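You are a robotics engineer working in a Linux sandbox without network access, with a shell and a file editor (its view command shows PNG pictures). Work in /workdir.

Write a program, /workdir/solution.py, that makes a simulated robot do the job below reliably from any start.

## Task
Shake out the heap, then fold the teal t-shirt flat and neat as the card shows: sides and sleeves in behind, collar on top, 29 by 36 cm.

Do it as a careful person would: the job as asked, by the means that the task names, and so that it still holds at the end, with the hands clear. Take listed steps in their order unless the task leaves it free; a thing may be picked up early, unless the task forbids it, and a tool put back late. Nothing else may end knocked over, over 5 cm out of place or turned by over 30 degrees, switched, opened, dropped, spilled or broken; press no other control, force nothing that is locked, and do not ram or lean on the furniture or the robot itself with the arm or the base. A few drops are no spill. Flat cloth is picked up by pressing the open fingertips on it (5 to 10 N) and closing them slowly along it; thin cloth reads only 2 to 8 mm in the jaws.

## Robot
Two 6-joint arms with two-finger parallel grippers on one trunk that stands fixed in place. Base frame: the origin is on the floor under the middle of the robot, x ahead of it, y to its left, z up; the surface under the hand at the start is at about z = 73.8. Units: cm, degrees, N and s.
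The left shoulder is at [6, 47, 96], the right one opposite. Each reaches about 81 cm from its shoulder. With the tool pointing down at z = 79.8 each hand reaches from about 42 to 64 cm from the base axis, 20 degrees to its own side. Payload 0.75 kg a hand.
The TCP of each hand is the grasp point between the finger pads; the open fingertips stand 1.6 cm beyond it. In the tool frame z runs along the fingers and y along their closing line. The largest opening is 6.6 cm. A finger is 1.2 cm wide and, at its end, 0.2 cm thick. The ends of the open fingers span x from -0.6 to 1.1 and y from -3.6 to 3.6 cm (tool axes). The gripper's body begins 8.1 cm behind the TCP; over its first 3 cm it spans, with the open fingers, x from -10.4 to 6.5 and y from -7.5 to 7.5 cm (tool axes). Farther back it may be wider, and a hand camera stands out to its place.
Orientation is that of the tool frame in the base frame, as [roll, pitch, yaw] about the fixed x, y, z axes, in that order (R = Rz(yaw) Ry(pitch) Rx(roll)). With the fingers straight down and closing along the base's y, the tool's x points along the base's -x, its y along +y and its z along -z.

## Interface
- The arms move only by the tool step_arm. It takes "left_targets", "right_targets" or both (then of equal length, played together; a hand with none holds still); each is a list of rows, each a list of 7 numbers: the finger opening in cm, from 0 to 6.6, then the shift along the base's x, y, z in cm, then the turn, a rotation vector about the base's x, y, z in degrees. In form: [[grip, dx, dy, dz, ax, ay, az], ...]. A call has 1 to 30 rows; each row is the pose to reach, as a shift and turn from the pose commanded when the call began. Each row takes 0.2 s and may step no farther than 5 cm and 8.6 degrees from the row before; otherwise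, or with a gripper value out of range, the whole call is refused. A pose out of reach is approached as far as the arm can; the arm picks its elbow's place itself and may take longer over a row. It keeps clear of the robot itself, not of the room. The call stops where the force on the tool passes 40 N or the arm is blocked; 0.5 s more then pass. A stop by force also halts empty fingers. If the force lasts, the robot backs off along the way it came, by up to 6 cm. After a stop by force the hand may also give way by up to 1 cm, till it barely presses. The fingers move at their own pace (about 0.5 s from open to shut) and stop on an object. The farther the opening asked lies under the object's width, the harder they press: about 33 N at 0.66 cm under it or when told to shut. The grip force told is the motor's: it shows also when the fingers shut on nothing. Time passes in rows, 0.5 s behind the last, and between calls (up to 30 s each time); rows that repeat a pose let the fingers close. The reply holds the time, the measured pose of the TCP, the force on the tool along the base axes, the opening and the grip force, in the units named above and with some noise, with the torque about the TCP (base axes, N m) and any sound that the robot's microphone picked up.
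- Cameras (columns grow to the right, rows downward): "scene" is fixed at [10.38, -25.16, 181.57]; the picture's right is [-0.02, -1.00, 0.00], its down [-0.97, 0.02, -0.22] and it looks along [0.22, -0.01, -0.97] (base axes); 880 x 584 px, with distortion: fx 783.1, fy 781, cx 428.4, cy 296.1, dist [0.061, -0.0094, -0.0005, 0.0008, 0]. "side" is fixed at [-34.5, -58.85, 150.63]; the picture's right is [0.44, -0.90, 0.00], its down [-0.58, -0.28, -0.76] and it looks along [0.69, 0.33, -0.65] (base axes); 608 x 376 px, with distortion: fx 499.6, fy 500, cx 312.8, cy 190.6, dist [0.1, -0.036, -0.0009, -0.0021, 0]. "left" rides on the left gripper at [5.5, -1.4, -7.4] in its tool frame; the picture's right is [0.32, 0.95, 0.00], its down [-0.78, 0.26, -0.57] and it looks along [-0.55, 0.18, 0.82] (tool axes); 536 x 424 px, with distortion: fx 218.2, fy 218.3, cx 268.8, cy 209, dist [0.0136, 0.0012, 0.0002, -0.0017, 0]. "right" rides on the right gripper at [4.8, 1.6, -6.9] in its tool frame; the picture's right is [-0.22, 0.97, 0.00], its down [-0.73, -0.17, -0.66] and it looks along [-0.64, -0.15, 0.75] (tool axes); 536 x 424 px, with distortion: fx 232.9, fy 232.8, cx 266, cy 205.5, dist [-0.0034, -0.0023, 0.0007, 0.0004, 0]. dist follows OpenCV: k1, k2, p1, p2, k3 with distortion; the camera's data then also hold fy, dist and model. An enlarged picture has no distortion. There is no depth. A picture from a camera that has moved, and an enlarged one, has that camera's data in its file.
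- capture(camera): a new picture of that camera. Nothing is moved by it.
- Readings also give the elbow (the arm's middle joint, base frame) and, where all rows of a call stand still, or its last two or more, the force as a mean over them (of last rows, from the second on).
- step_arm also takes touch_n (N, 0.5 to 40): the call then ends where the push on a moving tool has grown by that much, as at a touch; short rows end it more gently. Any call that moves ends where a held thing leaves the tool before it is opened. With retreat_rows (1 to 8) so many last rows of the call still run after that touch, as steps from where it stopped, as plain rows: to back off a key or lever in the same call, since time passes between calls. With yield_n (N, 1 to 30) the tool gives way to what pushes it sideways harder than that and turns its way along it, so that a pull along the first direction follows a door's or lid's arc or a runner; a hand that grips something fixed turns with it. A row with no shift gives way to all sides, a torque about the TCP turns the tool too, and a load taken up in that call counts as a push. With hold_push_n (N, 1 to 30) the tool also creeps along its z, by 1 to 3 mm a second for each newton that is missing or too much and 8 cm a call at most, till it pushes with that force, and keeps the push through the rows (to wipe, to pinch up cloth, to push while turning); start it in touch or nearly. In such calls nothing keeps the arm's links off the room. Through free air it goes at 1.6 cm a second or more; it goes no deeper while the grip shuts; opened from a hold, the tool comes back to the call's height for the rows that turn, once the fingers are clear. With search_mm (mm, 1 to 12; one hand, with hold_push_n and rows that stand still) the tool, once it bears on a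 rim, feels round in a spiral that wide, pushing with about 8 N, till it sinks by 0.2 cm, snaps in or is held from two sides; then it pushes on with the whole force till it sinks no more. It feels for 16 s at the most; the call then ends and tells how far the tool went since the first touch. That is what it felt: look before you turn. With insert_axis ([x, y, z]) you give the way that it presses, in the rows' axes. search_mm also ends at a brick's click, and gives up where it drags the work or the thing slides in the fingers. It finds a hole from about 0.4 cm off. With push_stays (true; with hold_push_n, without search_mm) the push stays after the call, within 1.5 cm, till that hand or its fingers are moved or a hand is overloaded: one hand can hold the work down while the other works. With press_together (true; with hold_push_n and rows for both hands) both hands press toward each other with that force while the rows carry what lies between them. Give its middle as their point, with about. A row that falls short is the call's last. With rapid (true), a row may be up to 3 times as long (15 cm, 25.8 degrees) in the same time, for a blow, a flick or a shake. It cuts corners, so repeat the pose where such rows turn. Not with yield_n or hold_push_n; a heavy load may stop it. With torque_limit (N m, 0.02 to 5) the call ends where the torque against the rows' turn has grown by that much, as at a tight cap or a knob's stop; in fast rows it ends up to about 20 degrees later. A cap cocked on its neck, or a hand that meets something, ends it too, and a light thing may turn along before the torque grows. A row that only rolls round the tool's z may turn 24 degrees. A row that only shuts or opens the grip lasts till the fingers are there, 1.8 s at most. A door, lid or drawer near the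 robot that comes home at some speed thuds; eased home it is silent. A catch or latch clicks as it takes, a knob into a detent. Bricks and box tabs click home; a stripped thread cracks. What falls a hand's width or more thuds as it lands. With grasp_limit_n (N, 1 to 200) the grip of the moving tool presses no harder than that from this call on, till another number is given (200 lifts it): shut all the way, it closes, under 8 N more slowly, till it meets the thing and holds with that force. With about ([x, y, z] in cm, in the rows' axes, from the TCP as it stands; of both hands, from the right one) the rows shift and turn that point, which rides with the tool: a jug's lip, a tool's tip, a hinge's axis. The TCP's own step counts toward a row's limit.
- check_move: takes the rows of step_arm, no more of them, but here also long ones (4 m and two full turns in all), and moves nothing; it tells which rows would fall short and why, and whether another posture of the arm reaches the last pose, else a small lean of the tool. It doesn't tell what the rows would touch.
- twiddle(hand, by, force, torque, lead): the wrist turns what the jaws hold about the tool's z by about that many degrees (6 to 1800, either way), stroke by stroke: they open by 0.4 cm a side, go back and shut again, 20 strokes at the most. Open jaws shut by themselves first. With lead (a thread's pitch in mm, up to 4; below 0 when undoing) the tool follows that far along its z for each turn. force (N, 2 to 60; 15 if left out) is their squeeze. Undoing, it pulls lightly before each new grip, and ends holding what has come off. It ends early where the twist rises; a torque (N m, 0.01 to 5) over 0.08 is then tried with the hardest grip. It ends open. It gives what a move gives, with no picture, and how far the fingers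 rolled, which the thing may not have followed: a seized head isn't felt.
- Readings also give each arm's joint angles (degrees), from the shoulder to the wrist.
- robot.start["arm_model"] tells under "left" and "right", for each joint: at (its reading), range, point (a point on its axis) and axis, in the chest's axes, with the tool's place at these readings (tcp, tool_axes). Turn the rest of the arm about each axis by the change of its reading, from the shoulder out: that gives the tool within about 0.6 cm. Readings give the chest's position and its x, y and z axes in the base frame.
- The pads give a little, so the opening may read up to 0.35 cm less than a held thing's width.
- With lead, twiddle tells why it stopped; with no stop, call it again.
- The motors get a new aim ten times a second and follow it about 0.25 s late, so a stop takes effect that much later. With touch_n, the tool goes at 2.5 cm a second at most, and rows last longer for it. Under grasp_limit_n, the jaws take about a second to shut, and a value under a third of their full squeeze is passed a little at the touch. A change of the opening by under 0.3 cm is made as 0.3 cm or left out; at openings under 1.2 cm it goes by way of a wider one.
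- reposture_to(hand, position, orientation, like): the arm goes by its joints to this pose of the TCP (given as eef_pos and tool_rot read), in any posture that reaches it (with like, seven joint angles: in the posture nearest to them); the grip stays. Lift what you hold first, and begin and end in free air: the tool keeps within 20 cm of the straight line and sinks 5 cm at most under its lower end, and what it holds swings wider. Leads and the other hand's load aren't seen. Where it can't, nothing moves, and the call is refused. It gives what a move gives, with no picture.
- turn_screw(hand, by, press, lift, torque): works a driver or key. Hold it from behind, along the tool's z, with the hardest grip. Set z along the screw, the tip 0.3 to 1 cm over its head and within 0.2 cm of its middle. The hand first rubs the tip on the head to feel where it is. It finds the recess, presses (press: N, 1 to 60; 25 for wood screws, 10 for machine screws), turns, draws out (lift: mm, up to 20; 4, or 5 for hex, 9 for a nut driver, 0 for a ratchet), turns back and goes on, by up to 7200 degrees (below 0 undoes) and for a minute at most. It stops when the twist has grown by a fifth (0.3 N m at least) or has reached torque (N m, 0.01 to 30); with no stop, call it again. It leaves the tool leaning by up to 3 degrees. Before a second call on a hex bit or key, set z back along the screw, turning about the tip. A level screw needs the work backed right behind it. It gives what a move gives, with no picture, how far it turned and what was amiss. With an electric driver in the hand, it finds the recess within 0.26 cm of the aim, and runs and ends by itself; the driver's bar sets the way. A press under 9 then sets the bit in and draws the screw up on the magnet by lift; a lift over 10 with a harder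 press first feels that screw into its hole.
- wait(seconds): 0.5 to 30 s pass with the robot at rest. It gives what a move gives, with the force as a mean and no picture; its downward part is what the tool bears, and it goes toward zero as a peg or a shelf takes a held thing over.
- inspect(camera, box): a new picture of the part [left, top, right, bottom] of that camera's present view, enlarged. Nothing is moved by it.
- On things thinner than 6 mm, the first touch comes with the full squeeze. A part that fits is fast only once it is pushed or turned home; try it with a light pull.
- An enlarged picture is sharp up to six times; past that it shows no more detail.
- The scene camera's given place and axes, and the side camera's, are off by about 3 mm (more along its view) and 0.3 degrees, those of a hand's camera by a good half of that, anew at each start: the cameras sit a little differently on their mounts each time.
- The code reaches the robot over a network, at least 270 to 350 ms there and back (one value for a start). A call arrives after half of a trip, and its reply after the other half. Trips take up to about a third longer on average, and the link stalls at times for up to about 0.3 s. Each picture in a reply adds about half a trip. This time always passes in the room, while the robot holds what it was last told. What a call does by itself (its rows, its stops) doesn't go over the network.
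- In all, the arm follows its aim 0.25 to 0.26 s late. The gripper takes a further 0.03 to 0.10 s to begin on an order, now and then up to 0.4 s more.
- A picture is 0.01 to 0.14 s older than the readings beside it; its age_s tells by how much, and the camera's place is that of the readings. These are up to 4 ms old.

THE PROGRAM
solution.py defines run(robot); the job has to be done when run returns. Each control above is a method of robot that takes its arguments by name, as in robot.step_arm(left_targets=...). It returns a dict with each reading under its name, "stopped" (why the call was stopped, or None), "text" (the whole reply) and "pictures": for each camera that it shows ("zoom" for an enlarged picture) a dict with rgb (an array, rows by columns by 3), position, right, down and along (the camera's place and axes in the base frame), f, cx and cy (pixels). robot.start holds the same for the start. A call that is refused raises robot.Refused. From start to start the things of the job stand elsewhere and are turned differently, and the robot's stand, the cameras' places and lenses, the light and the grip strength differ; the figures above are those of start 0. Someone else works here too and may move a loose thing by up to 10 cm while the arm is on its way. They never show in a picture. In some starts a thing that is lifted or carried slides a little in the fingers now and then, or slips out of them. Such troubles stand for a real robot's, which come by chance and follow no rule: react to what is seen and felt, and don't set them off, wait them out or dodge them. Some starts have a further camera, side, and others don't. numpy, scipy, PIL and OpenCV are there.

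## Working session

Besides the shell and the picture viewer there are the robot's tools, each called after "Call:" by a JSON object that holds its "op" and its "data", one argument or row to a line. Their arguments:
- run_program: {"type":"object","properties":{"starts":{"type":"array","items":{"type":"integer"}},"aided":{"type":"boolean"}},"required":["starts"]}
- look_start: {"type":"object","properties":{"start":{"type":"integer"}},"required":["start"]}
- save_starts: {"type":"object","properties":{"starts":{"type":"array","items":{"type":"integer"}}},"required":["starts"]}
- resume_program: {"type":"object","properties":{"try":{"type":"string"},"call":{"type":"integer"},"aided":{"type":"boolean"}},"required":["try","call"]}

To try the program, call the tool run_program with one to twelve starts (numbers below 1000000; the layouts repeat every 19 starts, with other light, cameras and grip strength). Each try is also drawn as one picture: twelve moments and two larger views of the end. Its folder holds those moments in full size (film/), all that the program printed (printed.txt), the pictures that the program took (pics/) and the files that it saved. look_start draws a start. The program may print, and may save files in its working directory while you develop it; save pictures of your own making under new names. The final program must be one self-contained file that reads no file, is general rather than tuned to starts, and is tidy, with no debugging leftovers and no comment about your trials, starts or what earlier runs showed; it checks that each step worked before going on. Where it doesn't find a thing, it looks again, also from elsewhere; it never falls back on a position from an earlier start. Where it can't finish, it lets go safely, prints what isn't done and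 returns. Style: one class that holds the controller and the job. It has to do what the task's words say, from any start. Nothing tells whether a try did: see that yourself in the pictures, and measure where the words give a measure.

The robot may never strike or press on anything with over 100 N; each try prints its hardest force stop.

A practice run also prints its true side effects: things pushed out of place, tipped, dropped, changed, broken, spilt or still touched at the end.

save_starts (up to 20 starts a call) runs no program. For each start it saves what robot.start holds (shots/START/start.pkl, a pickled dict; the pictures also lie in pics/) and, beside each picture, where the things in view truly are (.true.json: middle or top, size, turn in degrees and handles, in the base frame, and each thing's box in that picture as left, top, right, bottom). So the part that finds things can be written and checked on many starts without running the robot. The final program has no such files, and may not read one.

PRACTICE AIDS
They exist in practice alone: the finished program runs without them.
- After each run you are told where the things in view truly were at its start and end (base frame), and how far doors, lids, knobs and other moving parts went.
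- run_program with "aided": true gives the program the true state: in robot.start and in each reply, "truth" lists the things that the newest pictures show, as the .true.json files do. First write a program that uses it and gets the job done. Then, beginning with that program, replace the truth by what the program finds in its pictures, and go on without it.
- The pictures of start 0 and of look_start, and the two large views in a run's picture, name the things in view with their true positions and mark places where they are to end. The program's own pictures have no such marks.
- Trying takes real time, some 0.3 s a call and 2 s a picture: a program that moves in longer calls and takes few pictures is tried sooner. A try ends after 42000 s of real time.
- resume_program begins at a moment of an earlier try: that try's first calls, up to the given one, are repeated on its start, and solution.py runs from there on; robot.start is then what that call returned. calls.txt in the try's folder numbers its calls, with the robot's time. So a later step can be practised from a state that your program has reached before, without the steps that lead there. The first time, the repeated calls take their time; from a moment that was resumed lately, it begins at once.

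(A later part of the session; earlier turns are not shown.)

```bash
                    msg += " | %s [%s] e[%s] F[%s] w%.2f g%.0f" % (h[0], f(r[h + "_eef_pos"]), f(r[h + "_eef_pos"] - s.aim[h] - k[h + "_targets"][-1][1:4]), f(r[h + "_force"]), r[h + "_gripper_width"], r[h + "_grip_force"])
        if name == "capture":
            _pickle.dump(({k: v for k, v in s.reading.items() if k not in ("pictures", "text")}, s.truth, {k: getattr(s, k) for k in s.KEEP},
                          {**r["pictures"][k["camera"]], "rgb": cv2.imencode(".jpg", r["pictures"][k["camera"]]["rgb"][..., ::-1], [1, 96, cv2.IMWRITE_JPEG_SAMPLING_FACTOR, cv2.IMWRITE_JPEG_SAMPLING_FACTOR_444])[1]}),
                         open("cap_%03d_%s.pkl" % (s.n, k["camera"]), "wb"))
        extra = [l for l in r["text"].split("\n") if not l.startswith(("left_", "right_", "chest", "clock", "taken", "stops so far", "left joints", "right joints"))]
        print(msg, *(["!!"] + extra if any(extra) else []))
        return r

    def survey(s, *a, **k):
        super().survey(*a, **k)
        s.im = s.colours[..., ::-1].copy(); s.imname = "dbg_%03d.jpg" % s.n
        for m, c in ((s.shirt, (0, 255, 255)), (s.on_table > 0, (0, 0, 255)), (s.off_card < 0, (0, 0, 255))):
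            cv2.drawContours(s.im, cv2.findContours(m.astype(np.uint8), cv2.RETR_LIST, cv2.CHAIN_APPROX_NONE)[0], -1, c, 1)
        if s.truth:
            print("   TRUTH", s.truth["own_corners"], "neck", s.truth["neck"], "open", s.truth["lies_open"], "top", s.truth["top_z"])
            for name, p in zip("HhSsN", s.truth["own_corners"] + [s.truth["neck"]]):
                cv2.circle(s.im, to_px(p), 2, (255, 0, 255), -1); cv2.putText(s.im, name, to_px(p), 0, 0.5, (255, 0, 255), 1)
        cv2.imwrite(s.imname, s.im)
        s.state()

    def mark(s, pts, colour=(0, 0, 255), closed=None):
        if s.im is None:
            return
        if closed is None:
            for p in pts:
                cv2.circle(s.im, to_px(p), 5, colour, 1)
        else:
            cv2.polylines(s.im, [np.array([to_px(p) for p in pts])], closed, colour, 1)
        cv2.imwrite(s.imname, s.im)

    def seat(s, poses, *a, **k):
        s.mark([p + FINGERTIP * R.apply(UP) for p, R in poses.values()])
        return super().seat(poses, *a, **k)


def _trace(name):
    def f(s, *a, **k):
        short = lambda v: np.round(v, 2).tolist() if isinstance(v, (np.ndarray, float)) and np.size(v) < 9 else [short(x) for x in v] if isinstance(v, (tuple, list)) else {k: short(x) for k, x in v.items()} if isinstance(v, dict) and len(v) < 9 else v if isinstance(v, (str, int, bool, np.bool_, type(None))) else "."
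        if name not in QUIET:
            print(">", name, *short(a))
        out = getattr(ShirtFolder, name)(s, *a, **k)
        if out is not None:
            print("<", name, short(out))
        return out
    setattr(Dev, name, f)


QUIET = ("tension", "best_place")
for _n in [n for n in vars(ShirtFolder) if n not in vars(Dev) and not n.startswith("_") and n not in "measured_pose adopt_pose azimuth facing reaches tilts track move play above lookout withdraw pair fingertips_at shut holds check_hold span picture view align find_edge find_card map_table find_shirt let_go".split()]:
    _trace(_n)


def run(robot):
    s = Dev(robot)
    if RESUME:
        s.restore(RESUME)
    exec(SCRIPT, {**globals(), "s": s})
EOF
cat > /workdir/build.py <<'EOF'
"""build.py final | build.py dev [SCRIPT [RUN CALL]]"""
import sys, glob, re, os
core=''.join(open(f).read() for f in sorted(glob.glob('/workdir/src/?_*.py')))
open('/workdir/dev/core.py','w').write(core)
if sys.argv[1]=='dev':
    script=sys.argv[2] if len(sys.argv)>2 else 's.work()'
    if os.path.exists(script): script=open(script).read()
    st=None
    if len(sys.argv)>3:
        L=[eval(l[6:]) for l in open('/workdir/runs/%s/printed.txt'%sys.argv[3]) if l.startswith('STATE')]
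        n=int(sys.argv[4]); st=([l for l in L if l['n']<=n] or L[:1])[-1]; st['n']=n
    core+=open('/workdir/src/devwrap.py').read()+'\n\nRESUME = %r\nSCRIPT = %r\n'%(st,script)
if sys.argv[1]!='core': open('/workdir/solution.py','w').write(core)
EOF
cat > /workdir/dev/mock2.py <<'EOF'
"""kinematic dry run: mock2.py START | mock2.py RUN CALL (pictures replayed from that run, from that call on)"""
import sys, json, glob, re, pickle, os, runpy, numpy as np, cv2
sys.path.insert(0,'/workdir/dev')
import lib
from scipy.spatial.transform import Rotation as Rot
def cap(f):
    rd,truth,st,cam=pickle.load(open(f,'rb')); cam['rgb']=cv2.imdecode(cam['rgb'],1)[...,::-1].copy(); return rd,truth,st,cam
class Mock:
    class Refused(Exception): pass
    def __init__(s,run,call=0):
        s.st=pickle.load(open('/workdir/shots/%d/start.pkl'%(int(run.split('start')[-1])%38),'rb')); s.pics=s.st['pictures']
        s.caps=[f for f in sorted(glob.glob('/workdir/runs/%s/cap_*.pkl'%run)) if int(f.split('cap_')[1][:3])>int(call)]
        if s.caps and int(call): s.st.update(cap(s.caps[0])[0])
        s.start=s.st; s.b=lib.Base(s)
    def step_arm(s,rapid=False,**k):
        s.st=dict(s.st,text=''); f=3 if rapid else 1
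        for h in('left','right'):
            rows=k.get(h+'_targets')
            if not rows: continue
            assert len(rows)<=30
            p0=np.array(s.st[h+'_eef_pos']); R0=Rot.from_euler('xyz',s.st[h+'_tool_rot'],degrees=True); pp,Rp=p0,R0
            for i,r in enumerate(rows):
                assert 0<=r[0]<=6.6
                p=p0+r[1:4]; R=Rot.from_rotvec(r[4:],degrees=True)*R0
                assert np.linalg.norm(p-pp)<=5*f and np.degrees((R*Rp.inv()).magnitude())<=8.6*f,(h,i,r)
                q=s.b.joints(h,p,R)
                if q is None or q[1]>70 or q[1]<-104 or not 8<q[4]<126 or abs(q[5])>175 or abs(q[3])>120: print('   MOCK short',h,i,p.round(1),None if q is None else q.round())
                pp,Rp=p,R
            if 'hold_push_n' in k: p[2]=75.65
            s.st[h+'_eef_pos']=[round(float(v),2) for v in p]; s.st[h+'_tool_rot']=list(R.as_euler('xyz',degrees=True)); s.st[h+'_gripper_width']=max(r[0],.3); n=len(rows)
            q=s.b.joints(h,p,R)
            if q is not None: u=np.radians(q[1]+11.3); s.st[h+'_elbow']=list(s.b.shoulder[h]+30.6*np.array([*(np.sin(u)*lib.along(q[0])),np.cos(u)]))
        sp=np.linalg.norm(np.array(s.st['left_eef_pos'])-s.st['right_eef_pos']); s.st['right_force']=[0,10*(sp>80),0]
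        s.st['clock']+=.2*n+.85
        return s.st
    def wait(s,seconds): return s.st
    def capture(s,camera):
        truth=None
        for i,f in enumerate(s.caps):
            if f.endswith(camera+'.pkl'): _,truth,_,s.pics[camera]=cap(f); s.caps=s.caps[i+1:]; break
        return dict(text='',stopped=None,pictures={camera:s.pics[camera]},truth=[truth] if truth else None)
if __name__=='__main__':
    os.system('rm -rf /tmp/mock'); os.makedirs('/tmp/mock',exist_ok=True); os.chdir('/tmp/mock')
    runpy.run_path('/workdir/solution.py')['run'](Mock(*sys.argv[1:]))
EOF
cd /workdir; python3 build.py dev; time python3 dev/mock2.py 0 2>&1 | cut -c1-200 | grep -vE "^#|STATE" | head -60; python3 --version
```

```text
> work
> find_room
> hold_far_ends
> take_heap
> pinch {'right': [[37.5, -11.75], 48.22]} 5.0
< take_heap right
> dangle right
< dangle 99.5
> take_lowest right 99.5
> pinch {'left': [[30.34, -5.53], -65.14]}
> dangle left
   MOCK short left 12 [ 36.   -2.  145.8] [ -59.   13.   52. -180.    2.  180.]
   MOCK short left 13 [ 36.   -2.  148.8] [ -59.   20.   45. -180.   17.  180.]
   MOCK short left 14 [ 36.   -2.  144.8] [ -59.   12.   57. -180.    9.  180.]
   MOCK short left 15 [ 36.   -2.  140.8] [-59.   8.  62.  -0.   4.   0.]
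   MOCK short left 17 [ 36.   -2.  140.8] [-59.   8.  62.  -0.   4.   0.]
   MOCK short left 18 [ 36.   -2.  144.8] [ -59.   12.   57. -180.    9.  180.]
   MOCK short left 19 [ 36.   -2.  148.8] [ -59.   20.   45. -180.   17.  180.]
   MOCK short left 20 [ 36.   -2.  144.8] [ -59.   12.   57. -180.    9.  180.]
   MOCK short left 21 [ 36.   -2.  140.8] [-59.   8.  62.  -0.   4.   0.]
   MOCK short left 23 [ 36.   -2.  140.8] [-59.   8.  62.  -0.   4.   0.]
   MOCK short left 24 [ 36.   -2.  144.8] [ -59.   12.   57. -180.    9.  180.]
   MOCK short left 25 [ 36.   -2.  148.8] [ -59.   20.   45. -180.   17.  180.]
   MOCK short left 26 [ 36.   -2.  148.8] [ -59.   20.   45. -180.   17.  180.]
   MOCK short left 27 [ 36.   -2.  148.8] [ -59.   20.   45. -180.   17.  180.]
   MOCK short left 28 [ 36.   -2.  148.8] [ -59.   20.   45. -180.   17.  180.]
< dangle 99.5
> take_lowest left 99.5
   MOCK short left 0 [ 36.   -2.  148.8] [ -59.   20.   45. -180.   17.  180.]
   MOCK short left 1 [ 37.   -1.  147.4] [ -57.   14.   48. -176.    2.  177.]
> pinch {'right': [[29.89, -17.35], 51.14]}
< hold_far_ends 99.5
> spread 70
> hang_out 70 50
< tension 0.35
< tension 0.35
< tension 0.35
< tension 0.35
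< tension 5.35
   MOCK short left 1 [ 50.   37.8 130.7] None
   MOCK short left 2 [ 50.   37.8 131.2] None
   MOCK short left 3 [ 50.   37.7 131.6] None
   MOCK short left 4 [ 50.   37.6 132.1] None
   MOCK short left 5 [ 50.   37.5 132.6] None
   MOCK short left 6 [ 50.   37.5 133. ] None
   MOCK short left 7 [ 50.   37.4 133.5] None
   MOCK short right 2 [ 50.  -43.8 131.2] None
   MOCK short right 3 [ 50.  -43.7 131.6] None
   MOCK short right 4 [ 50.  -43.6 132.1] None
   MOCK short right 5 [ 50.  -43.5 132.6] None
   MOCK short right 6 [ 50.  -43.5 133. ] None
   MOCK short right 7 [ 50.  -43.4 133.5] None
   MOCK short right 8 [ 50.  -43.3 134. ] None
< hang_out 80
< best_place [[74.0, -6.0], 2.0]
> lay_away [74.0, -6.0] 2.0 80 48 72.73
Python 3.13.15
real	0m1.536s
user	0m1.404s
sys	0m0.265s
```

```bash
cd /workdir && ls && ls src dev && cat build.py && cat src/a_head.py src/b_motion.py
```

```text
build.py
dev
geo.py
mont.py
pics
runs
sheet.py
shots
solution.py
src
start0
topv.py
view
dev:
cardrect.py
col.py
core.py
e10.py
e11.py
e12.py
e13.py
e14.py
e15.py
e16.py
e17.py
e18.py
e2.py
e3.py
e4.py
e5.py
e6.py
e7.py
e8.py
e9.py
lay.py
lib.py
mock.py
mock2.py
search.py
tab.py
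tables.pkl

src:
a_head.py
b_motion.py
c_vision.py
d_unfold.py
devwrap.py
z_tail.py
"""build.py final | build.py dev [SCRIPT [RUN CALL]]"""
import sys, glob, re, os
core=''.join(open(f).read() for f in sorted(glob.glob('/workdir/src/?_*.py')))
open('/workdir/dev/core.py','w').write(core)
if sys.argv[1]=='dev':
    script=sys.argv[2] if len(sys.argv)>2 else 's.work()'
    if os.path.exists(script): script=open(script).read()
    st=None
    if len(sys.argv)>3:
        L=[eval(l[6:]) for l in open('/workdir/runs/%s/printed.txt'%sys.argv[3]) if l.startswith('STATE')]
        n=int(sys.argv[4]); st=([l for l in L if l['n']<=n] or L[:1])[-1]; st['n']=n
    core+=open('/workdir/src/devwrap.py').read()+'\n\nRESUME = %r\nSCRIPT = %r\n'%(st,script)
if sys.argv[1]!='core': open('/workdir/solution.py','w').write(core)
"""Shakes out a heaped t-shirt and folds it to 29 by 36 cm, front and collar on top.

Lengths are in cm, angles in degrees, places in the robot's base frame. A point of the shirt is
(b, a): b across from its centre line, a up from its hem.
"""
import re

import cv2
import numpy as np
from scipy import ndimage, optimize
from scipy.spatial.transform import Rotation

HANDS = ("left", "right")
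OTHER = {"left": "right", "right": "left"}
SIDE = {"left": 1, "right": -1}
OPEN = 6.6
FINGERTIP = 1.6
UPPER_ARM, HAND_LENGTH = 30.3, 20.0
TABLE_REACH = 71.0
PLATE_FRONT = 18.0
UP = np.array([0.0, 0.0, 1.0])
FINGERS_DOWN = Rotation.from_euler("xyz", [180, 0, 180], degrees=True)

WIDTH, LENGTH, TOLERANCE = 29.0, 36.0, 2.5
HEM_CORNER, SLEEVE_TIP, SHOULDER, COLLAR = (23.75, 0.0), (35.5, 49.0), (17.5, 62.5), (7.5, 68.0)
HALF_PATTERN = np.array([HEM_CORNER, (23.75, 40.5), (26, 39), SLEEVE_TIP, (24, 58), SHOULDER, COLLAR])
PATTERN = np.vstack([HALF_PATTERN, [(0, 66.5)], HALF_PATTERN[::-1] * [-1, 1]])

CARD_WIDTH, CARD_DEPTH, CARD_HEIGHT = 36.0, 10.5, 19.6

# The table is mapped from above: rows run toward the robot, columns to its right.
MAP_CORNER, MAP_SCALE, MAP_SHAPE = np.array([105.0, 60.0]), 4, (400, 520)
GRID = MAP_CORNER - np.moveaxis(np.indices(MAP_SHAPE), 0, -1) / MAP_SCALE


class Setback(Exception):
    """A step did not work; the job has to go back to an earlier one."""


def norm(v):
    return np.linalg.norm(v, axis=-1)


def unit(v):
    return np.asarray(v, float) / max(norm(v), 1e-9)


def heading(v):
    return float(np.degrees(np.arctan2(v[1], v[0])))


def along(angle):
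    return np.stack([np.cos(np.radians(angle)), np.sin(np.radians(angle))], -1)


def wrap(angle, period=360.0):
    return (angle + period / 2) % period - period / 2


def at_height(xy, z):
    xy = np.asarray(xy, float)[..., :2]
    return np.concatenate([xy, np.zeros_like(xy[..., :1]) + np.asarray(z)[..., None]], -1)


def attitude(azimuth, tilt=0.0, spin=0.0):
    """Fingers leaning by tilt toward azimuth, and spun about their own axis."""
    return Rotation.from_euler("ZYZ", [azimuth, -tilt, spin], degrees=True) * FINGERS_DOWN


def disc(radius):
    size = 2 * round(radius * MAP_SCALE) + 1
    return cv2.getStructuringElement(cv2.MORPH_ELLIPSE, (size, size))


def largest(mask):
    count, labels, stats, _ = cv2.connectedComponentsWithStats(mask.astype(np.uint8))
    return labels == 1 + np.argmax(stats[1:, 4]) if count > 1 else np.zeros(mask.shape, bool)


def sample(image, pixels):
    """An image's values at (column, row) places."""
    pixels = np.asarray(pixels, float)
    values = ndimage.map_coordinates(image, pixels.reshape(-1, 2).T[::-1], np.float32, order=1, mode="nearest")
    return values.reshape(pixels.shape[:-1]).astype(float)


def lookup(table_map, xy):
    return sample(table_map, ((MAP_CORNER - xy) * MAP_SCALE)[..., ::-1])


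def project(camera, points):
    """Pixels of points in a picture, and whether they fall inside it."""
    offset = points - camera["position"]
    depth = offset @ camera["along"]
    x, y = (np.clip(offset @ camera[axis] / np.maximum(depth, 1e-3), -1.7, 1.7) for axis in ("right", "down"))
    r2 = x * x + y * y
    k1, k2, p1, p2, k3 = np.zeros(5) if camera.get("dist") is None else camera["dist"]
    radial = 1 + r2 * (k1 + r2 * (k2 + r2 * k3))
    column = camera["cx"] + camera["f"] * (x * radial + 2 * p1 * x * y + p2 * (r2 + 2 * x * x))
    row = camera["cy"] + (camera.get("fy") or camera["f"]) * (y * radial + p1 * (r2 + 2 * y * y) + 2 * p2 * x * y)
    rows, columns = camera["rgb"].shape[:2]
    inside = (depth > 1) & (1 + 3 * k1 * r2 + 5 * k2 * r2 ** 2 > 0.2)
    inside &= (column > 1) & (column < columns - 2) & (row > 1) & (row < rows - 2)
    return np.stack([column, row], -1), inside


def tints(rgb):
    """How red and how blue each pixel is against its green."""
    logs = np.log(cv2.GaussianBlur(rgb.astype(np.float32), (0, 0), 0.8) + 4)
    return logs[..., 0] - logs[..., 1], logs[..., 2] - logs[..., 1]


def shortfall(margin, wanted, weight=1.0):
    return weight * np.maximum(wanted - margin, 0) ** 2


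class ShirtFolder:
    def __init__(self, robot):
        self.robot = robot
        self.reading = robot.start
        self.shoulder = {hand: np.array([6.0, 47.0 * SIDE[hand], 96.0]) for hand in HANDS}
        self.aim, self.turn, self.grip = {}, {}, {hand: OPEN for hand in HANDS}
        self.adopt_pose(HANDS)
        self.table, self.touches = 73.8, []
        self.grey = {}
        self.camera_skew = {hand: np.zeros(3) for hand in HANDS}
        self.edge = self.card = None
        self.on_table = self.off_card = self.access = None

    # ---------------------------------------------------------------- moving the arms

    def call(self, control, **arguments):
        reply = getattr(self.robot, control)(**arguments)
        if "left_eef_pos" in reply:
            self.reading = reply
        return reply

    def measured_pose(self, hand):
        return (np.array(self.reading[hand + "_eef_pos"], float),
                Rotation.from_euler("xyz", self.reading[hand + "_tool_rot"], degrees=True))

    def adopt_pose(self, hands):
        for hand in hands:
            self.aim[hand], self.turn[hand] = self.measured_pose(hand)

    def azimuth(self, hand, place):
        return heading(np.asarray(place)[:2] - self.shoulder[hand][:2])

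    def facing(self, hand, place, turn):
        """The way that a hand would face if its fingers were brought upright."""
        azimuth = self.azimuth(hand, place)
        fingers = turn.apply(UP)
        tilt = np.degrees(np.arctan2(fingers[:2] @ along(azimuth), -fingers[2]))
        closing = (attitude(azimuth, tilt).inv() * turn).apply([0, 1.0, 0])
        return azimuth + np.degrees(np.arctan2(-closing[0], closing[1]))

    def reaches(self, hand, place, fingers):
        """Whether the arm holds its TCP at a place with the fingers along each of these directions."""
        wrist = place - HAND_LENGTH * fingers - self.shoulder[hand]
        out = np.maximum(norm(wrist[:, :2]), 1e-6)
        bend = np.arccos(np.minimum(norm(wrist) / (2 * UPPER_ARM), 1))
        slope = np.arctan2(out, wrist[:, 2])
        forearm = at_height(wrist[:, :2] * (np.sin(slope + bend) / out)[:, None], np.cos(slope + bend))
        wrist_bend = np.degrees(np.arccos(np.clip((forearm * fingers).sum(1), -1, 1)))
        return (np.degrees(bend) > 13) & (np.degrees(slope - bend) < 79) & (wrist_bend > 17) & (wrist_bend < 120)

    def tilts(self, hand, place, toward=None):
        """The tilts of the fingers with which a place is reached."""
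        tilts = np.arange(0, np.clip(43 + 4 * (place[2] - self.table - 3), 43, 134))
        way = along(self.azimuth(hand, place) if toward is None else toward)
        fingers = at_height(np.sin(np.radians(tilts))[:, None] * way, -np.cos(np.radians(tilts)))
        tilts = tilts[self.reaches(hand, place, fingers)]
        return tilts[tilts - np.arange(len(tilts)) == tilts[0]] if len(tilts) else tilts

    def track(self, hand, legs, counts):
        """One hand's rows along the legs. Where a leg names no rotation, the fingers hang as upright as they can."""
        places, facings = [self.aim[hand]], [self.facing(hand, self.aim[hand], self.turn[hand])]
        grips, fixed = [self.grip[hand]], {0: self.turn[hand]}
        for leg, count in zip(legs, counts):
            place, turn, grip = (*leg.get(hand, (places[-1], fixed.get(len(places) - 1))), None, None)[:3]
            if isinstance(turn, Rotation):
                fixed[len(places) - 1 + count], turn = turn, self.facing(hand, place, turn)
            places += list(np.linspace(places[-1], place, count + 1)[1:])
            facings += list(np.linspace(facings[-1], facings[-1] if turn is None else turn, count + 1)[1:])
            grip = grips[-1] if grip is None else grip
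            grips += list(np.linspace(grips[-1] if min(grip, grips[-1]) > 0 else grip, grip, count + 1)[1:])
        spans = []
        for row in range(len(places)):
            place = places[row]
            for _ in range(60):
                tilts = self.tilts(hand, place)
                if len(tilts):
                    break
                place = place + 0.5 * unit((self.shoulder[hand] - place) * [1, 1, place[2] > self.shoulder[hand][2]])
            spans.append(tilts[[0, -1]] if len(tilts) else (0, 0))
            if row not in fixed:
                places[row] = place
        least, most = np.transpose(spans)
        rows = np.arange(len(places))
        tilts = np.minimum((least - 6.0 * abs(rows[:, None] - rows)).max(1), most)
        azimuths = [self.azimuth(hand, place) for place in places]
        turns = [attitude(azimuth, tilt, facing - azimuth) for azimuth, tilt, facing in zip(azimuths, tilts, facings)]
        track, first = [], 0
        for count in counts:
            last = first + count
            start, end = (fixed.get(row, turns[row]) for row in (first, last))
            direct = first in fixed and last in fixed and (end * start.inv()).magnitude() < 0.5
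            extra = [(start * turns[first].inv()).as_rotvec(), (end * turns[last].inv()).as_rotvec()]
            for row in range(first + 1, last + 1):
                share = (row - first) / count
                if direct:
                    turn = Rotation.from_rotvec(share * (end * start.inv()).as_rotvec()) * start
                else:
                    turn = Rotation.from_rotvec(extra[0] + share * (extra[1] - extra[0])) * turns[row]
                track.append((places[row], turn, grips[row]))
            first = last
        return track

    def move(self, *legs, **options):
        """Moves through legs. A leg gives hands their (place, facing or rotation, grip), and may set
        the length of a row ("step") or the least number of rows ("rows")."""
        hands = [hand for hand in HANDS if any(hand in leg for leg in legs)]
        now = {hand: (self.aim[hand], self.facing(hand, self.aim[hand], self.turn[hand])) for hand in hands}
        counts = []
        for leg in legs:
            count = leg.get("rows", 1)
            for hand in set(hands) & set(leg):
                place, turn = (*leg[hand], None)[:2]
                facing = self.facing(hand, place, turn) if isinstance(turn, Rotation) else turn
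                facing = now[hand][1] if facing is None else facing
                count = max(count, norm(place - now[hand][0]) / leg.get("step", 8), abs(facing - now[hand][1]) / 14)
                now[hand] = place, facing
            counts.append(int(np.ceil(count)))
        tracks = {hand: self.track(hand, legs, counts) for hand in hands}
        options.setdefault("rapid", "hold_push_n" not in options)
        longest, widest = (14, 20) if options["rapid"] else (4.5, 8)
        rows, before = [], {hand: (self.aim[hand], self.turn[hand]) for hand in hands}
        for row in range(sum(counts)):
            after = {hand: tracks[hand][row] for hand in hands}
            shift = {hand: after[hand][0] - before[hand][0] for hand in hands}
            swing = {hand: (after[hand][1] * before[hand][1].inv()).as_rotvec() for hand in hands}
            parts = 1 + int(max(max(norm(shift[hand]) / longest, np.degrees(norm(swing[hand])) / widest) for hand in hands))
            for share in np.arange(1, parts + 1) / parts:
                rows.append({hand: (before[hand][0] + share * shift[hand],
                                    Rotation.from_rotvec(share * swing[hand]) * before[hand][1],
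                                    after[hand][2]) for hand in hands})
            before = after
        self.play(rows, options)

    def play(self, rows, options):
        """Sends rows to the robot, and goes on behind any row that falls short."""
        while rows:
            part = rows[:30]
            targets = {hand + "_targets": [[float(np.clip(grip, 0, OPEN)), *map(float, place - self.aim[hand]),
                                            *map(float, (turn * self.turn[hand].inv()).as_rotvec(degrees=True))]
                                           for place, turn, grip in (row[hand] for row in part)] for hand in part[0]}
            reply = self.call("step_arm", **targets, **options)
            short = dict(re.findall(r"(left|right) hand out of reach, approached as far as the arm can: rows? (\d+)", reply["text"]))
            ended = re.findall(r"row (\d+)", reply["stopped"] or "") or list(short.values()) or [len(part)]
            done = int(np.clip(max(map(int, ended)), 1, len(part)))
            for hand, pose in part[done - 1].items():
                self.aim[hand], self.turn[hand], self.grip[hand] = pose
            if reply["stopped"]:
                self.adopt_pose(part[0])
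                raise Setback(reply["stopped"])
            rows = rows[done:]
            if short:
                self.adopt_pose(short)
                if rows:
                    self.move(*({**row, "step": 14} for row in rows[min(2, len(rows) - 1):]), **options)
                return

    def above(self, xy, height):
        return at_height(xy, self.table + height)

    def lookout(self, hand):
        """Where a hand is out of the way and its camera sees the table."""
        return self.above([48, 48 * SIDE[hand] - 4], 44), attitude(-80 * SIDE[hand], 22), OPEN

    def withdraw(self, hands=HANDS):
        inward = {hand: self.aim[hand] + 0.05 * (self.shoulder[hand] - self.aim[hand]) for hand in hands}
        return ({hand: (at_height(inward[hand], max(self.aim[hand][2], self.table + 28)),) for hand in hands},
                {**{hand: self.lookout(hand) for hand in hands}, "step": 10})

    def pair(self, centre, way, span, height, **leg):
        """A leg with the hands span apart across the direction way, facing one another."""
        across = along(way + 90) * span / 2
        return {hand: (self.above(centre + SIDE[hand] * across, height), way - 90 * SIDE[hand]) for hand in HANDS} | leg

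    # ---------------------------------------------------------------- holding cloth

    def fingertips_at(self, hand, xy, facing):
        """The pose with both fingertips on the table at xy, facing as nearly that way as reach allows."""
        azimuth = self.azimuth(hand, xy)
        for toward in np.linspace(facing, azimuth, 11):
            tilts = self.tilts(hand, self.above(xy, 0.3), toward)
            if len(tilts):
                break
        turn = attitude(toward, min(tilts[0] + min(tilts[0], 5), tilts[-1]) if len(tilts) else 42)
        return self.above(xy, 0) - FINGERTIP * turn.apply(UP), turn

    def seat(self, poses, openings, stop=1.2):
        """Sets open fingers down on the table, pressing lightly."""
        def hover(height, **leg):
            return {hand: (place + height * UP, turn, openings[hand]) for hand, (place, turn) in poses.items()} | leg

        far = max(norm((self.aim[hand] - poses[hand][0])[:2]) for hand in poses) > 8
        approach = [{hand: (place + 24 * UP, self.facing(hand, place, turn), openings[hand])
                     for hand, (place, turn) in poses.items()} | {"step": 10}, hover(8, step=6)] if far else []
        self.move(*approach, hover(stop + 1.5, step=3), hover(stop, step=1))
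        for _ in range(4):
            self.adopt_pose(poses)
            before = dict(self.aim)
            self.move({hand: (at_height(place, self.aim[hand][2]), turn) for hand, (place, turn) in poses.items()},
                      {"rows": 7}, hold_push_n=5)
            self.adopt_pose(poses)
            if all(before[hand][2] - self.aim[hand][2] < 2.0 for hand in poses):
                break

    def pinch(self, spots, opening=4.0, thick=False):
        """Pinches up cloth with one hand or both; spots gives each its (xy, facing)."""
        poses = {hand: self.fingertips_at(hand, *spot) for hand, spot in spots.items()}
        self.seat(poses, dict.fromkeys(spots, opening), 5.0 if thick else 1.2 if self.touches else 2.0)
        if not thick:
            self.touches += [(self.aim[hand] + FINGERTIP * self.turn[hand].apply(UP))[2] - 0.25 for hand in spots]
            self.table = float(np.median(self.touches))
        self.shut({hand: -0.3 * UP for hand in spots}, 6)

    def shut(self, shifts, rows):
        """Closes seated fingers slowly, while each hand goes on by its shift."""
        goals = {hand: self.aim[hand] + shift for hand, shift in shifts.items()}
        self.move({hand: (goals[hand], self.turn[hand], 1.5) for hand in goals} | {"rows": rows},
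                  {hand: (goals[hand] - 0.1 * UP, self.turn[hand], 0) for hand in goals},
                  {hand: (goals[hand] + 0.3 * UP, self.turn[hand]) for hand in goals} | {"rows": 4}, rapid=False)

    def holds(self, hand):
        return self.grip[hand] == 0 and self.reading[hand + "_gripper_width"] > 0.06

    def check_hold(self, hands=HANDS):
        for hand in hands:
            if not self.holds(hand):
                raise Setback(f"the {hand} hand has no cloth in it")

    def span(self):
        return norm((self.aim["left"] - self.aim["right"])[:2])

    def tension(self):
        line = unit(self.aim["left"] - self.aim["right"])
        return (np.array(self.reading["right_force"]) - self.reading["left_force"]) @ line / 2

    def let_go(self, out=2.0):
        """Opens both hands, slips them off the cloth outward and takes them to their lookouts."""
        line = unit((self.aim["left"] - self.aim["right"]) * [1, 1, 0])
        self.move({hand: (self.aim[hand] + 0.3 * SIDE[hand] * line, self.turn[hand], 3.5) for hand in HANDS} | {"rows": 3},
                  {hand: (self.aim[hand] + out * SIDE[hand] * line + 3 * UP,) for hand in HANDS} | {"step": 2},
                  *self.withdraw())
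```

```bash
cd /workdir && cat src/c_vision.py src/d_unfold.py src/z_tail.py
```

```text
    # ---------------------------------------------------------------- seeing

    def picture(self, name):
        """A new picture, with how much like the shirt each of its pixels is."""
        camera = dict(self.call("capture", camera=name)["pictures"][name], name=name)
        for key in ("position", "right", "down", "along"):
            camera[key] = np.asarray(camera[key], float)
        red, blue = tints(camera["rgb"])
        if name not in self.grey:
            pixels, inside = project(camera, self.above(GRID[120:320:4, 200:360:4], 0))
            self.grey[name] = [float(np.percentile(sample(tint, pixels[inside]), 60)) for tint in (red, blue)]
        camera["red"], camera["blue"] = red - self.grey[name][0], blue - self.grey[name][1]
        camera["teal"] = np.clip(0.5 - (camera["red"] + 0.24) / 0.1, 0, 1) * (abs(camera["blue"]) < 0.25)
        return camera

    def view(self, camera, points, skew=None):
        """Pixels of points in a picture, and whether it shows them unhidden by the robot."""
        name = camera["name"]
        if name in HANDS:
            tcp, turn = self.measured_pose(name)
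            skew = self.camera_skew[name] if skew is None else skew
            points = tcp + (points - tcp) @ Rotation.from_rotvec(skew, degrees=True).as_matrix()
        pixels, seen = project(camera, points)
        rays = points - camera["position"]
        rays /= norm(rays)[..., None]
        if name in HANDS:
            eye, rays = turn.inv().apply(camera["position"] - tcp), rays @ turn.as_matrix()
            gap = self.reading[name + "_gripper_width"] / 2
            for plane, end in ((2.2, -2.5), (1.2, 2.1), (-0.9, 2.1), (-2.2, -2.5)):
                hit = eye + rays * (plane - eye[0]) / np.minimum(rays[..., :1], -1e-3)
                aside, ahead = abs(hit[..., 1]) - gap, hit[..., 2]
                seen &= ~((ahead < end) & (aside > -0.4) & (aside < 2 - 0.6 * ahead)) & (ahead > -7)
        else:
            for hand in HANDS:
                tcp, turn = self.measured_pose(hand)
                elbow, wrist = np.array(self.reading[hand + "_elbow"]), tcp - HAND_LENGTH * turn.apply(UP)
                links = [(self.shoulder[hand], elbow, 7), (elbow, wrist, 5.5), (wrist, tcp, 5),
                         (tcp + turn.apply([-5, 0, -10]), tcp + turn.apply([1, 0, -10]), 8.5)]
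                for start, end, radius in links:
                    for ball in np.linspace(start, end, 2 + int(norm(end - start) / 6)) - camera["position"]:
                        seen &= ball @ ball - (rays @ ball) ** 2 > radius ** 2
        return pixels, seen

    def align(self, camera, shirt, known):
        """Finds by how much a hand's camera is turned, from the outline that the scene camera knows."""
        near = known & (cv2.dilate(shirt.astype(np.uint8), disc(10)) > 0) & (self.on_table > 1)
        points, wanted = self.above(GRID[::4, ::4][near[::4, ::4]], 0.8), shirt[::4, ::4][near[::4, ::4]]
        skew = self.camera_skew[camera["name"]]
        for blur in (12, 4, 1.5):
            teal = cv2.GaussianBlur(camera["teal"], (0, 0), blur)
            seen = self.view(camera, points, skew)[1]

            def misfit(trial):
                return np.append(sample(teal, self.view(camera, points[seen], trial)[0]) - wanted[seen], 0.3 * trial)

            skew = optimize.least_squares(lambda trial: misfit(trial - 100), skew + 100, diff_step=1e-3, max_nfev=12).x - 100
        self.camera_skew[camera["name"]] = skew

    def survey(self, hands=HANDS, height=0.6):
        """Maps the shirt with the scene camera, and with the hands' cameras where that one sees nothing."""
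        points = self.above(GRID, height)
        shirt, known = np.zeros(MAP_SHAPE, bool), np.zeros(MAP_SHAPE, bool)
        self.colours, steepest = np.zeros((*MAP_SHAPE, 3), np.uint8), np.zeros(MAP_SHAPE)
        for name in ("scene", *hands):
            camera = self.picture(name)
            if name in HANDS and shirt.sum() > 600 * MAP_SCALE ** 2:
                self.align(camera, shirt, steepest > 1)
            pixels, seen = self.view(camera, points)
            rays = camera["position"] - points
            steep = seen * (rays[..., 2] / norm(rays) + (name == "scene")) * (GRID[..., 0] > PLATE_FRONT + 3)
            better = steep > np.maximum(steepest, 0.45)
            shirt[better] = sample(camera["teal"], pixels[better]) > 0.5
            self.colours[better] = cv2.remap(camera["rgb"], pixels.astype(np.float32), None, cv2.INTER_LINEAR)[better]
            steepest[better], known = steep[better], known | better
        whole = cv2.morphologyEx((shirt & (self.off_card > -1)).astype(np.uint8), cv2.MORPH_CLOSE, disc(1.0))
        self.shirt, self.known = ndimage.binary_fill_holes(largest(whole)), known
        self.bare = self.shirt & known & ~shirt

    def find_edge(self, cameras):
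        """Finds the table's left edge, as (heading, offset), where the bluish top meets the floor."""
        headings, offsets, lengths = np.arange(25, 66, 1.0), np.arange(-15, 15, 0.5), np.arange(3, 60, 1.0)
        right = along(headings - 90)[:, None, None]
        line = [PLATE_FRONT, 0] + offsets[:, None, None] * right + lengths[:, None] * along(headings)[:, None, None]
        best = 0
        for camera in cameras:
            cool = cv2.GaussianBlur(camera["blue"] - camera["red"] / 2, (0, 0), 1)
            cloth = cv2.dilate(camera["teal"], np.ones((7, 7)))
            (inner, seen), (outer, also) = (self.view(camera, self.above(line + aside * right, 0)) for aside in (1, -1))
            seen &= also & (sample(cloth, inner) + sample(cloth, outer) < 0.2)
            score = (np.clip(sample(cool, inner) - sample(cool, outer), -0.05, 0.05) * seen).sum(2) / 0.05
            score = ndimage.uniform_filter1d(score, 3, axis=1) * (1 if camera["name"] == "scene" else 0.5)
            if score.max() > max(best, 8):
                turn, shift = np.unravel_index(score.argmax(), score.shape)
                best, self.edge = score.max(), (headings[turn], offsets[shift])

    def find_card(self, camera):
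        """Finds the card as (far end of its foot, heading of its foot), by its cream colour against the table."""
        warm = cv2.GaussianBlur(camera["red"] / 2 - camera["blue"], (0, 0), 1.5)
        cream = cv2.morphologyEx((warm > 0.06).astype(np.float32), cv2.MORPH_CLOSE, np.ones((5, 5))) - 0.5
        back, rise = (a.ravel() for a in np.meshgrid(np.arange(-3.5, CARD_WIDTH, 2.0), np.arange(-0.17, 1, 0.08)))
        sign = np.where((back > 0) & (rise > 0), 1, -1)

        def score(trials):
            foot, way = trials[:, None, :2], trials[:, None, 2]
            xy = foot - back[:, None] * along(way) + (rise * CARD_DEPTH)[:, None] * along(way - 90)
            pixels, seen = project(camera, self.above(xy, rise * CARD_HEIGHT))
            return (sample(cream, pixels) * sign * seen).sum(1)

        best = np.array([48.0, -40.0, 45.0])
        for steps, reach in (((2.5, 2.5, 5), 9), ((0.6, 0.6, 1.2), 5)):
            trials = best + (np.indices([2 * reach + 1] * 3).reshape(3, -1).T - reach) * steps
            scores = score(trials)
            best = trials[scores.argmax()]
        if scores.max() > 15:
            self.card = best

    def map_table(self):
        """Maps how far each place is inside the table's edge, off the card, and within each hand's access."""
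        self.on_table = (GRID - [PLATE_FRONT, 0]) @ along(self.edge[0] - 90) - self.edge[1]
        foot, axes = self.card[:2], np.array([-along(self.card[2]), along(self.card[2] - 90)])
        outside = abs((GRID - foot) @ axes.T - [CARD_WIDTH / 2, 7]) - [CARD_WIDTH / 2, 7]
        self.off_card = norm(np.maximum(outside, 0)) + np.minimum(outside.max(-1), 0)

        def off_board(xy, height):
            local, slope = at_height((xy - foot) @ axes.T, height), np.array([0, CARD_DEPTH, CARD_HEIGHT])
            nearest = np.clip(local @ slope / (slope @ slope), 0, 1)[..., None] * slope
            nearest[..., 0] = np.clip(local[..., 0], 0, CARD_WIDTH)
            return norm(local - nearest)

        self.access = {}
        for hand in HANDS:
            offset = GRID - self.shoulder[hand][:2]
            out = np.maximum(norm(offset), 1)
            tilt = np.radians(np.clip((out - 52) * 2.1, 0, 42))
            margins = [TABLE_REACH - out, out - 28, self.on_table - 2, GRID[..., 0] - PLATE_FRONT - 5]
            for up_hand, up_arm, radius in ((0, 0, 4), (12, 0, 9), (21, 0, 5), (21, 7, 3)):
                xy = GRID - offset * ((up_hand * np.sin(tilt) + up_arm) / out)[..., None]
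                margins.append(off_board(xy, up_hand * np.cos(tilt) + 0.45 * up_arm) - radius)
            self.access[hand] = np.min(margins, 0)

    def find_room(self):
        """Finds the table's edge and the card, from other places if need be."""
        for shift in (0, 8, -8):
            place, turn, grip = self.lookout("left")
            self.move(self.withdraw()[0], {"left": (place - [abs(shift), shift, 0], turn, grip),
                                           "right": (self.above([12 + shift, -18], 40), 80.0), "step": 10})
            scene = self.picture("scene")
            self.find_card(scene)
            self.find_edge([scene, self.picture("left")])
            if self.edge is not None and self.card is not None:
                self.map_table()
                self.move(self.withdraw()[1])
                return
        raise Setback("the table's edge or the card was not found")

    def best_place(self, ways, cost):
        """The centre and direction that suit a lay best. The cost is given a function that turns
        (ahead, left) offsets into places, for all candidates at once."""
        x, y, way = np.meshgrid(np.arange(28, 80, 1.0), np.arange(-25, 20, 1.0), np.asarray(ways, float), indexing="ij")
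        centre, ahead, left = np.stack([x, y], -1), along(way), along(way + 90)
        costs = cost(lambda forth, aside: centre + forth * ahead + aside * left)
        best = np.unravel_index(costs.argmin(), costs.shape)
        return centre[best], way[best]

    # ---------------------------------------------------------------- shaking out

    def find_shirt(self):
        for _ in range(3):
            self.survey()
            if self.shirt.sum() > 100 * MAP_SCALE ** 2:
                return
        raise Setback("the shirt was not found")

    def take_heap(self):
        """Takes the shirt by its thickest part, and tells with which hand."""
        depth = ndimage.distance_transform_edt(self.shirt) / MAP_SCALE
        worth = {hand: np.minimum(depth, 2 * self.access[hand]) for hand in HANDS}
        hand = max(HANDS, key=lambda hand: worth[hand].max() - SIDE[hand])
        xy = GRID[np.unravel_index(worth[hand].argmax(), MAP_SHAPE)]
        self.pinch({hand: (xy, self.azimuth(hand, xy))}, 5.0, thick=True)
        return hand

    def dangle(self, hand):
        """Shakes the shirt from one hand, high up, and tells how far down it hangs."""
        other, xy = OTHER[hand], np.array([36.0, -4.0 + 2 * SIDE[hand]])
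        top = self.above(xy, 88)
        while not len(self.tilts(hand, top)):
            top = top - UP
        facing, toward = self.azimuth(hand, xy), self.azimuth(other, xy)
        watch = self.above(self.shoulder[other][:2] + 27 * along(toward), 38), attitude(toward, 55), OPEN
        self.move({hand: (at_height(self.aim[hand], max(self.aim[hand][2], self.table + 14)),), "step": 5})
        self.check_hold([hand])
        self.move({other: (self.aim[other] + UP, None, OPEN), "rows": 2},
                  {hand: (self.above(xy, 45), facing), other: (at_height(self.aim[other], self.table + 50),)},
                  {hand: (top,), other: watch, "step": 10},
                  *[{hand: (top - dip * UP,), "step": 13} for dip in (12, 0, 12, 0)], {"rows": 3})
        self.check_hold([hand])
        camera = self.picture(other)
        aside, drop = np.meshgrid(np.arange(-20, 20, 0.5), np.arange(20, 100, 0.5))
        pixels, seen = project(camera, at_height(xy + aside[..., None] * along(toward + 90), top[2] - drop))
        cloth = largest(seen & (sample(camera["teal"], pixels) > 0.5))
        if not cloth.any():
            raise Setback("no shirt hangs from the hand")
        return float(drop[cloth].max())

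    def take_lowest(self, hand, length):
        """Trails the dangling shirt's lowest tip onto the table and pinches it with the other hand."""
        other, start = OTHER[hand], self.aim[hand][:2]
        end = start + 32 * along(5 + 40 * SIDE[hand])
        height = min(length + 3, self.aim[hand][2] - self.table)
        self.move({hand: (self.above(start, height),)},
                  {hand: (self.above(end, max(min(length, height) - 30, 10)),), other: self.lookout(other), "step": 6})
        self.survey(hands=())
        points = GRID[self.shirt & (self.access[other] > -2)]
        if not len(points):
            raise Setback("the shirt's tip was not found")
        tip = points[np.argmax(points @ (start - end))]
        xy = tip + 2.0 * unit(points[norm(points - tip) < 5].mean(0) - tip)
        self.pinch({other: (xy, self.azimuth(other, xy))})

    def hold_far_ends(self):
        """Passes the shirt from hand to hand by its lowest tip, till the hands hold two far ends of it."""
        holding = [hand for hand in HANDS if self.holds(hand)]
        hand = holding[0] if holding else self.take_heap()
        for turn in range(4):
            length = self.dangle(hand)
            self.take_lowest(hand, length)
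            hand = OTHER[hand]
            if length > 68 and (turn or holding):
                break
        return length

    def hang_out(self, slack, depth):
        """Lifts the shirt between both hands, draws it taut and shakes it. Tells the hands' span."""
        centre, height = np.array([50.0, -3.0]), depth + 6
        self.move({hand: (at_height(self.aim[hand], max(self.aim[hand][2], self.table + 22)),) for hand in HANDS} | {"step": 6})
        self.check_hold()
        span = slack
        self.move(self.pair(centre, 0, min(span, self.span() + 15), height - 10), self.pair(centre, 0, span, height, step=5))
        while self.tension() < 4 and span < min(1.45 * slack, 95):
            span += 3
            self.move(self.pair(centre, 0, span, height))
        span -= 2
        self.move(*[self.pair(centre, 0, span, height + rise, step=11) for rise in (6, -4, 6, -4, 2)])
        self.check_hold()
        return span

    def lay_away(self, centre, way, span, depth, rest):
        """Lays the hanging shirt down away from the robot, so that the held line ends at centre."""
        def leg(back, height, width=span, **more):
            return self.pair(centre - back * along(way), way, width, height, **more)

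        self.move(leg(depth + 2, depth + 3), {"rows": 2}, leg(depth - 4, depth - 2, step=3),
                  leg(6, 9, step=4.5), leg(1, 3.5, (span + 2 * rest) / 3, step=3), leg(0, 2.4, rest, step=1.5))
        self.check_hold()
        self.let_go()

    def spread(self, slack):
        """Lays the shirt flat from any two held points."""
        span = self.hang_out(slack, 50)
        half = span / 2.2

        def cost(place):
            return (sum(shortfall(lookup(self.access[hand], place(0, SIDE[hand] * half)), 2, 4) for hand in HANDS)
                    + sum(shortfall(lookup(self.on_table, place(*spot)), 3, 0.3) for spot in ((-42, 14), (-20, half - 8)))
                    + sum(shortfall(lookup(self.off_card, place(*spot)), 5, 0.6) for spot in ((-42, -16), (-20, 5 - half)))
                    + shortfall(place(-45, 0)[..., 0], 30, 0.3))

        self.lay_away(*self.best_place(range(-10, 31, 2), cost), span, 48, 2 * half)
        self.find_shirt()

    def work(self):
        self.find_room()
        self.find_shirt()
        self.spread(min(self.hold_far_ends(), 80) - 10)


def run(robot):
    ShirtFolder(robot).work()
```

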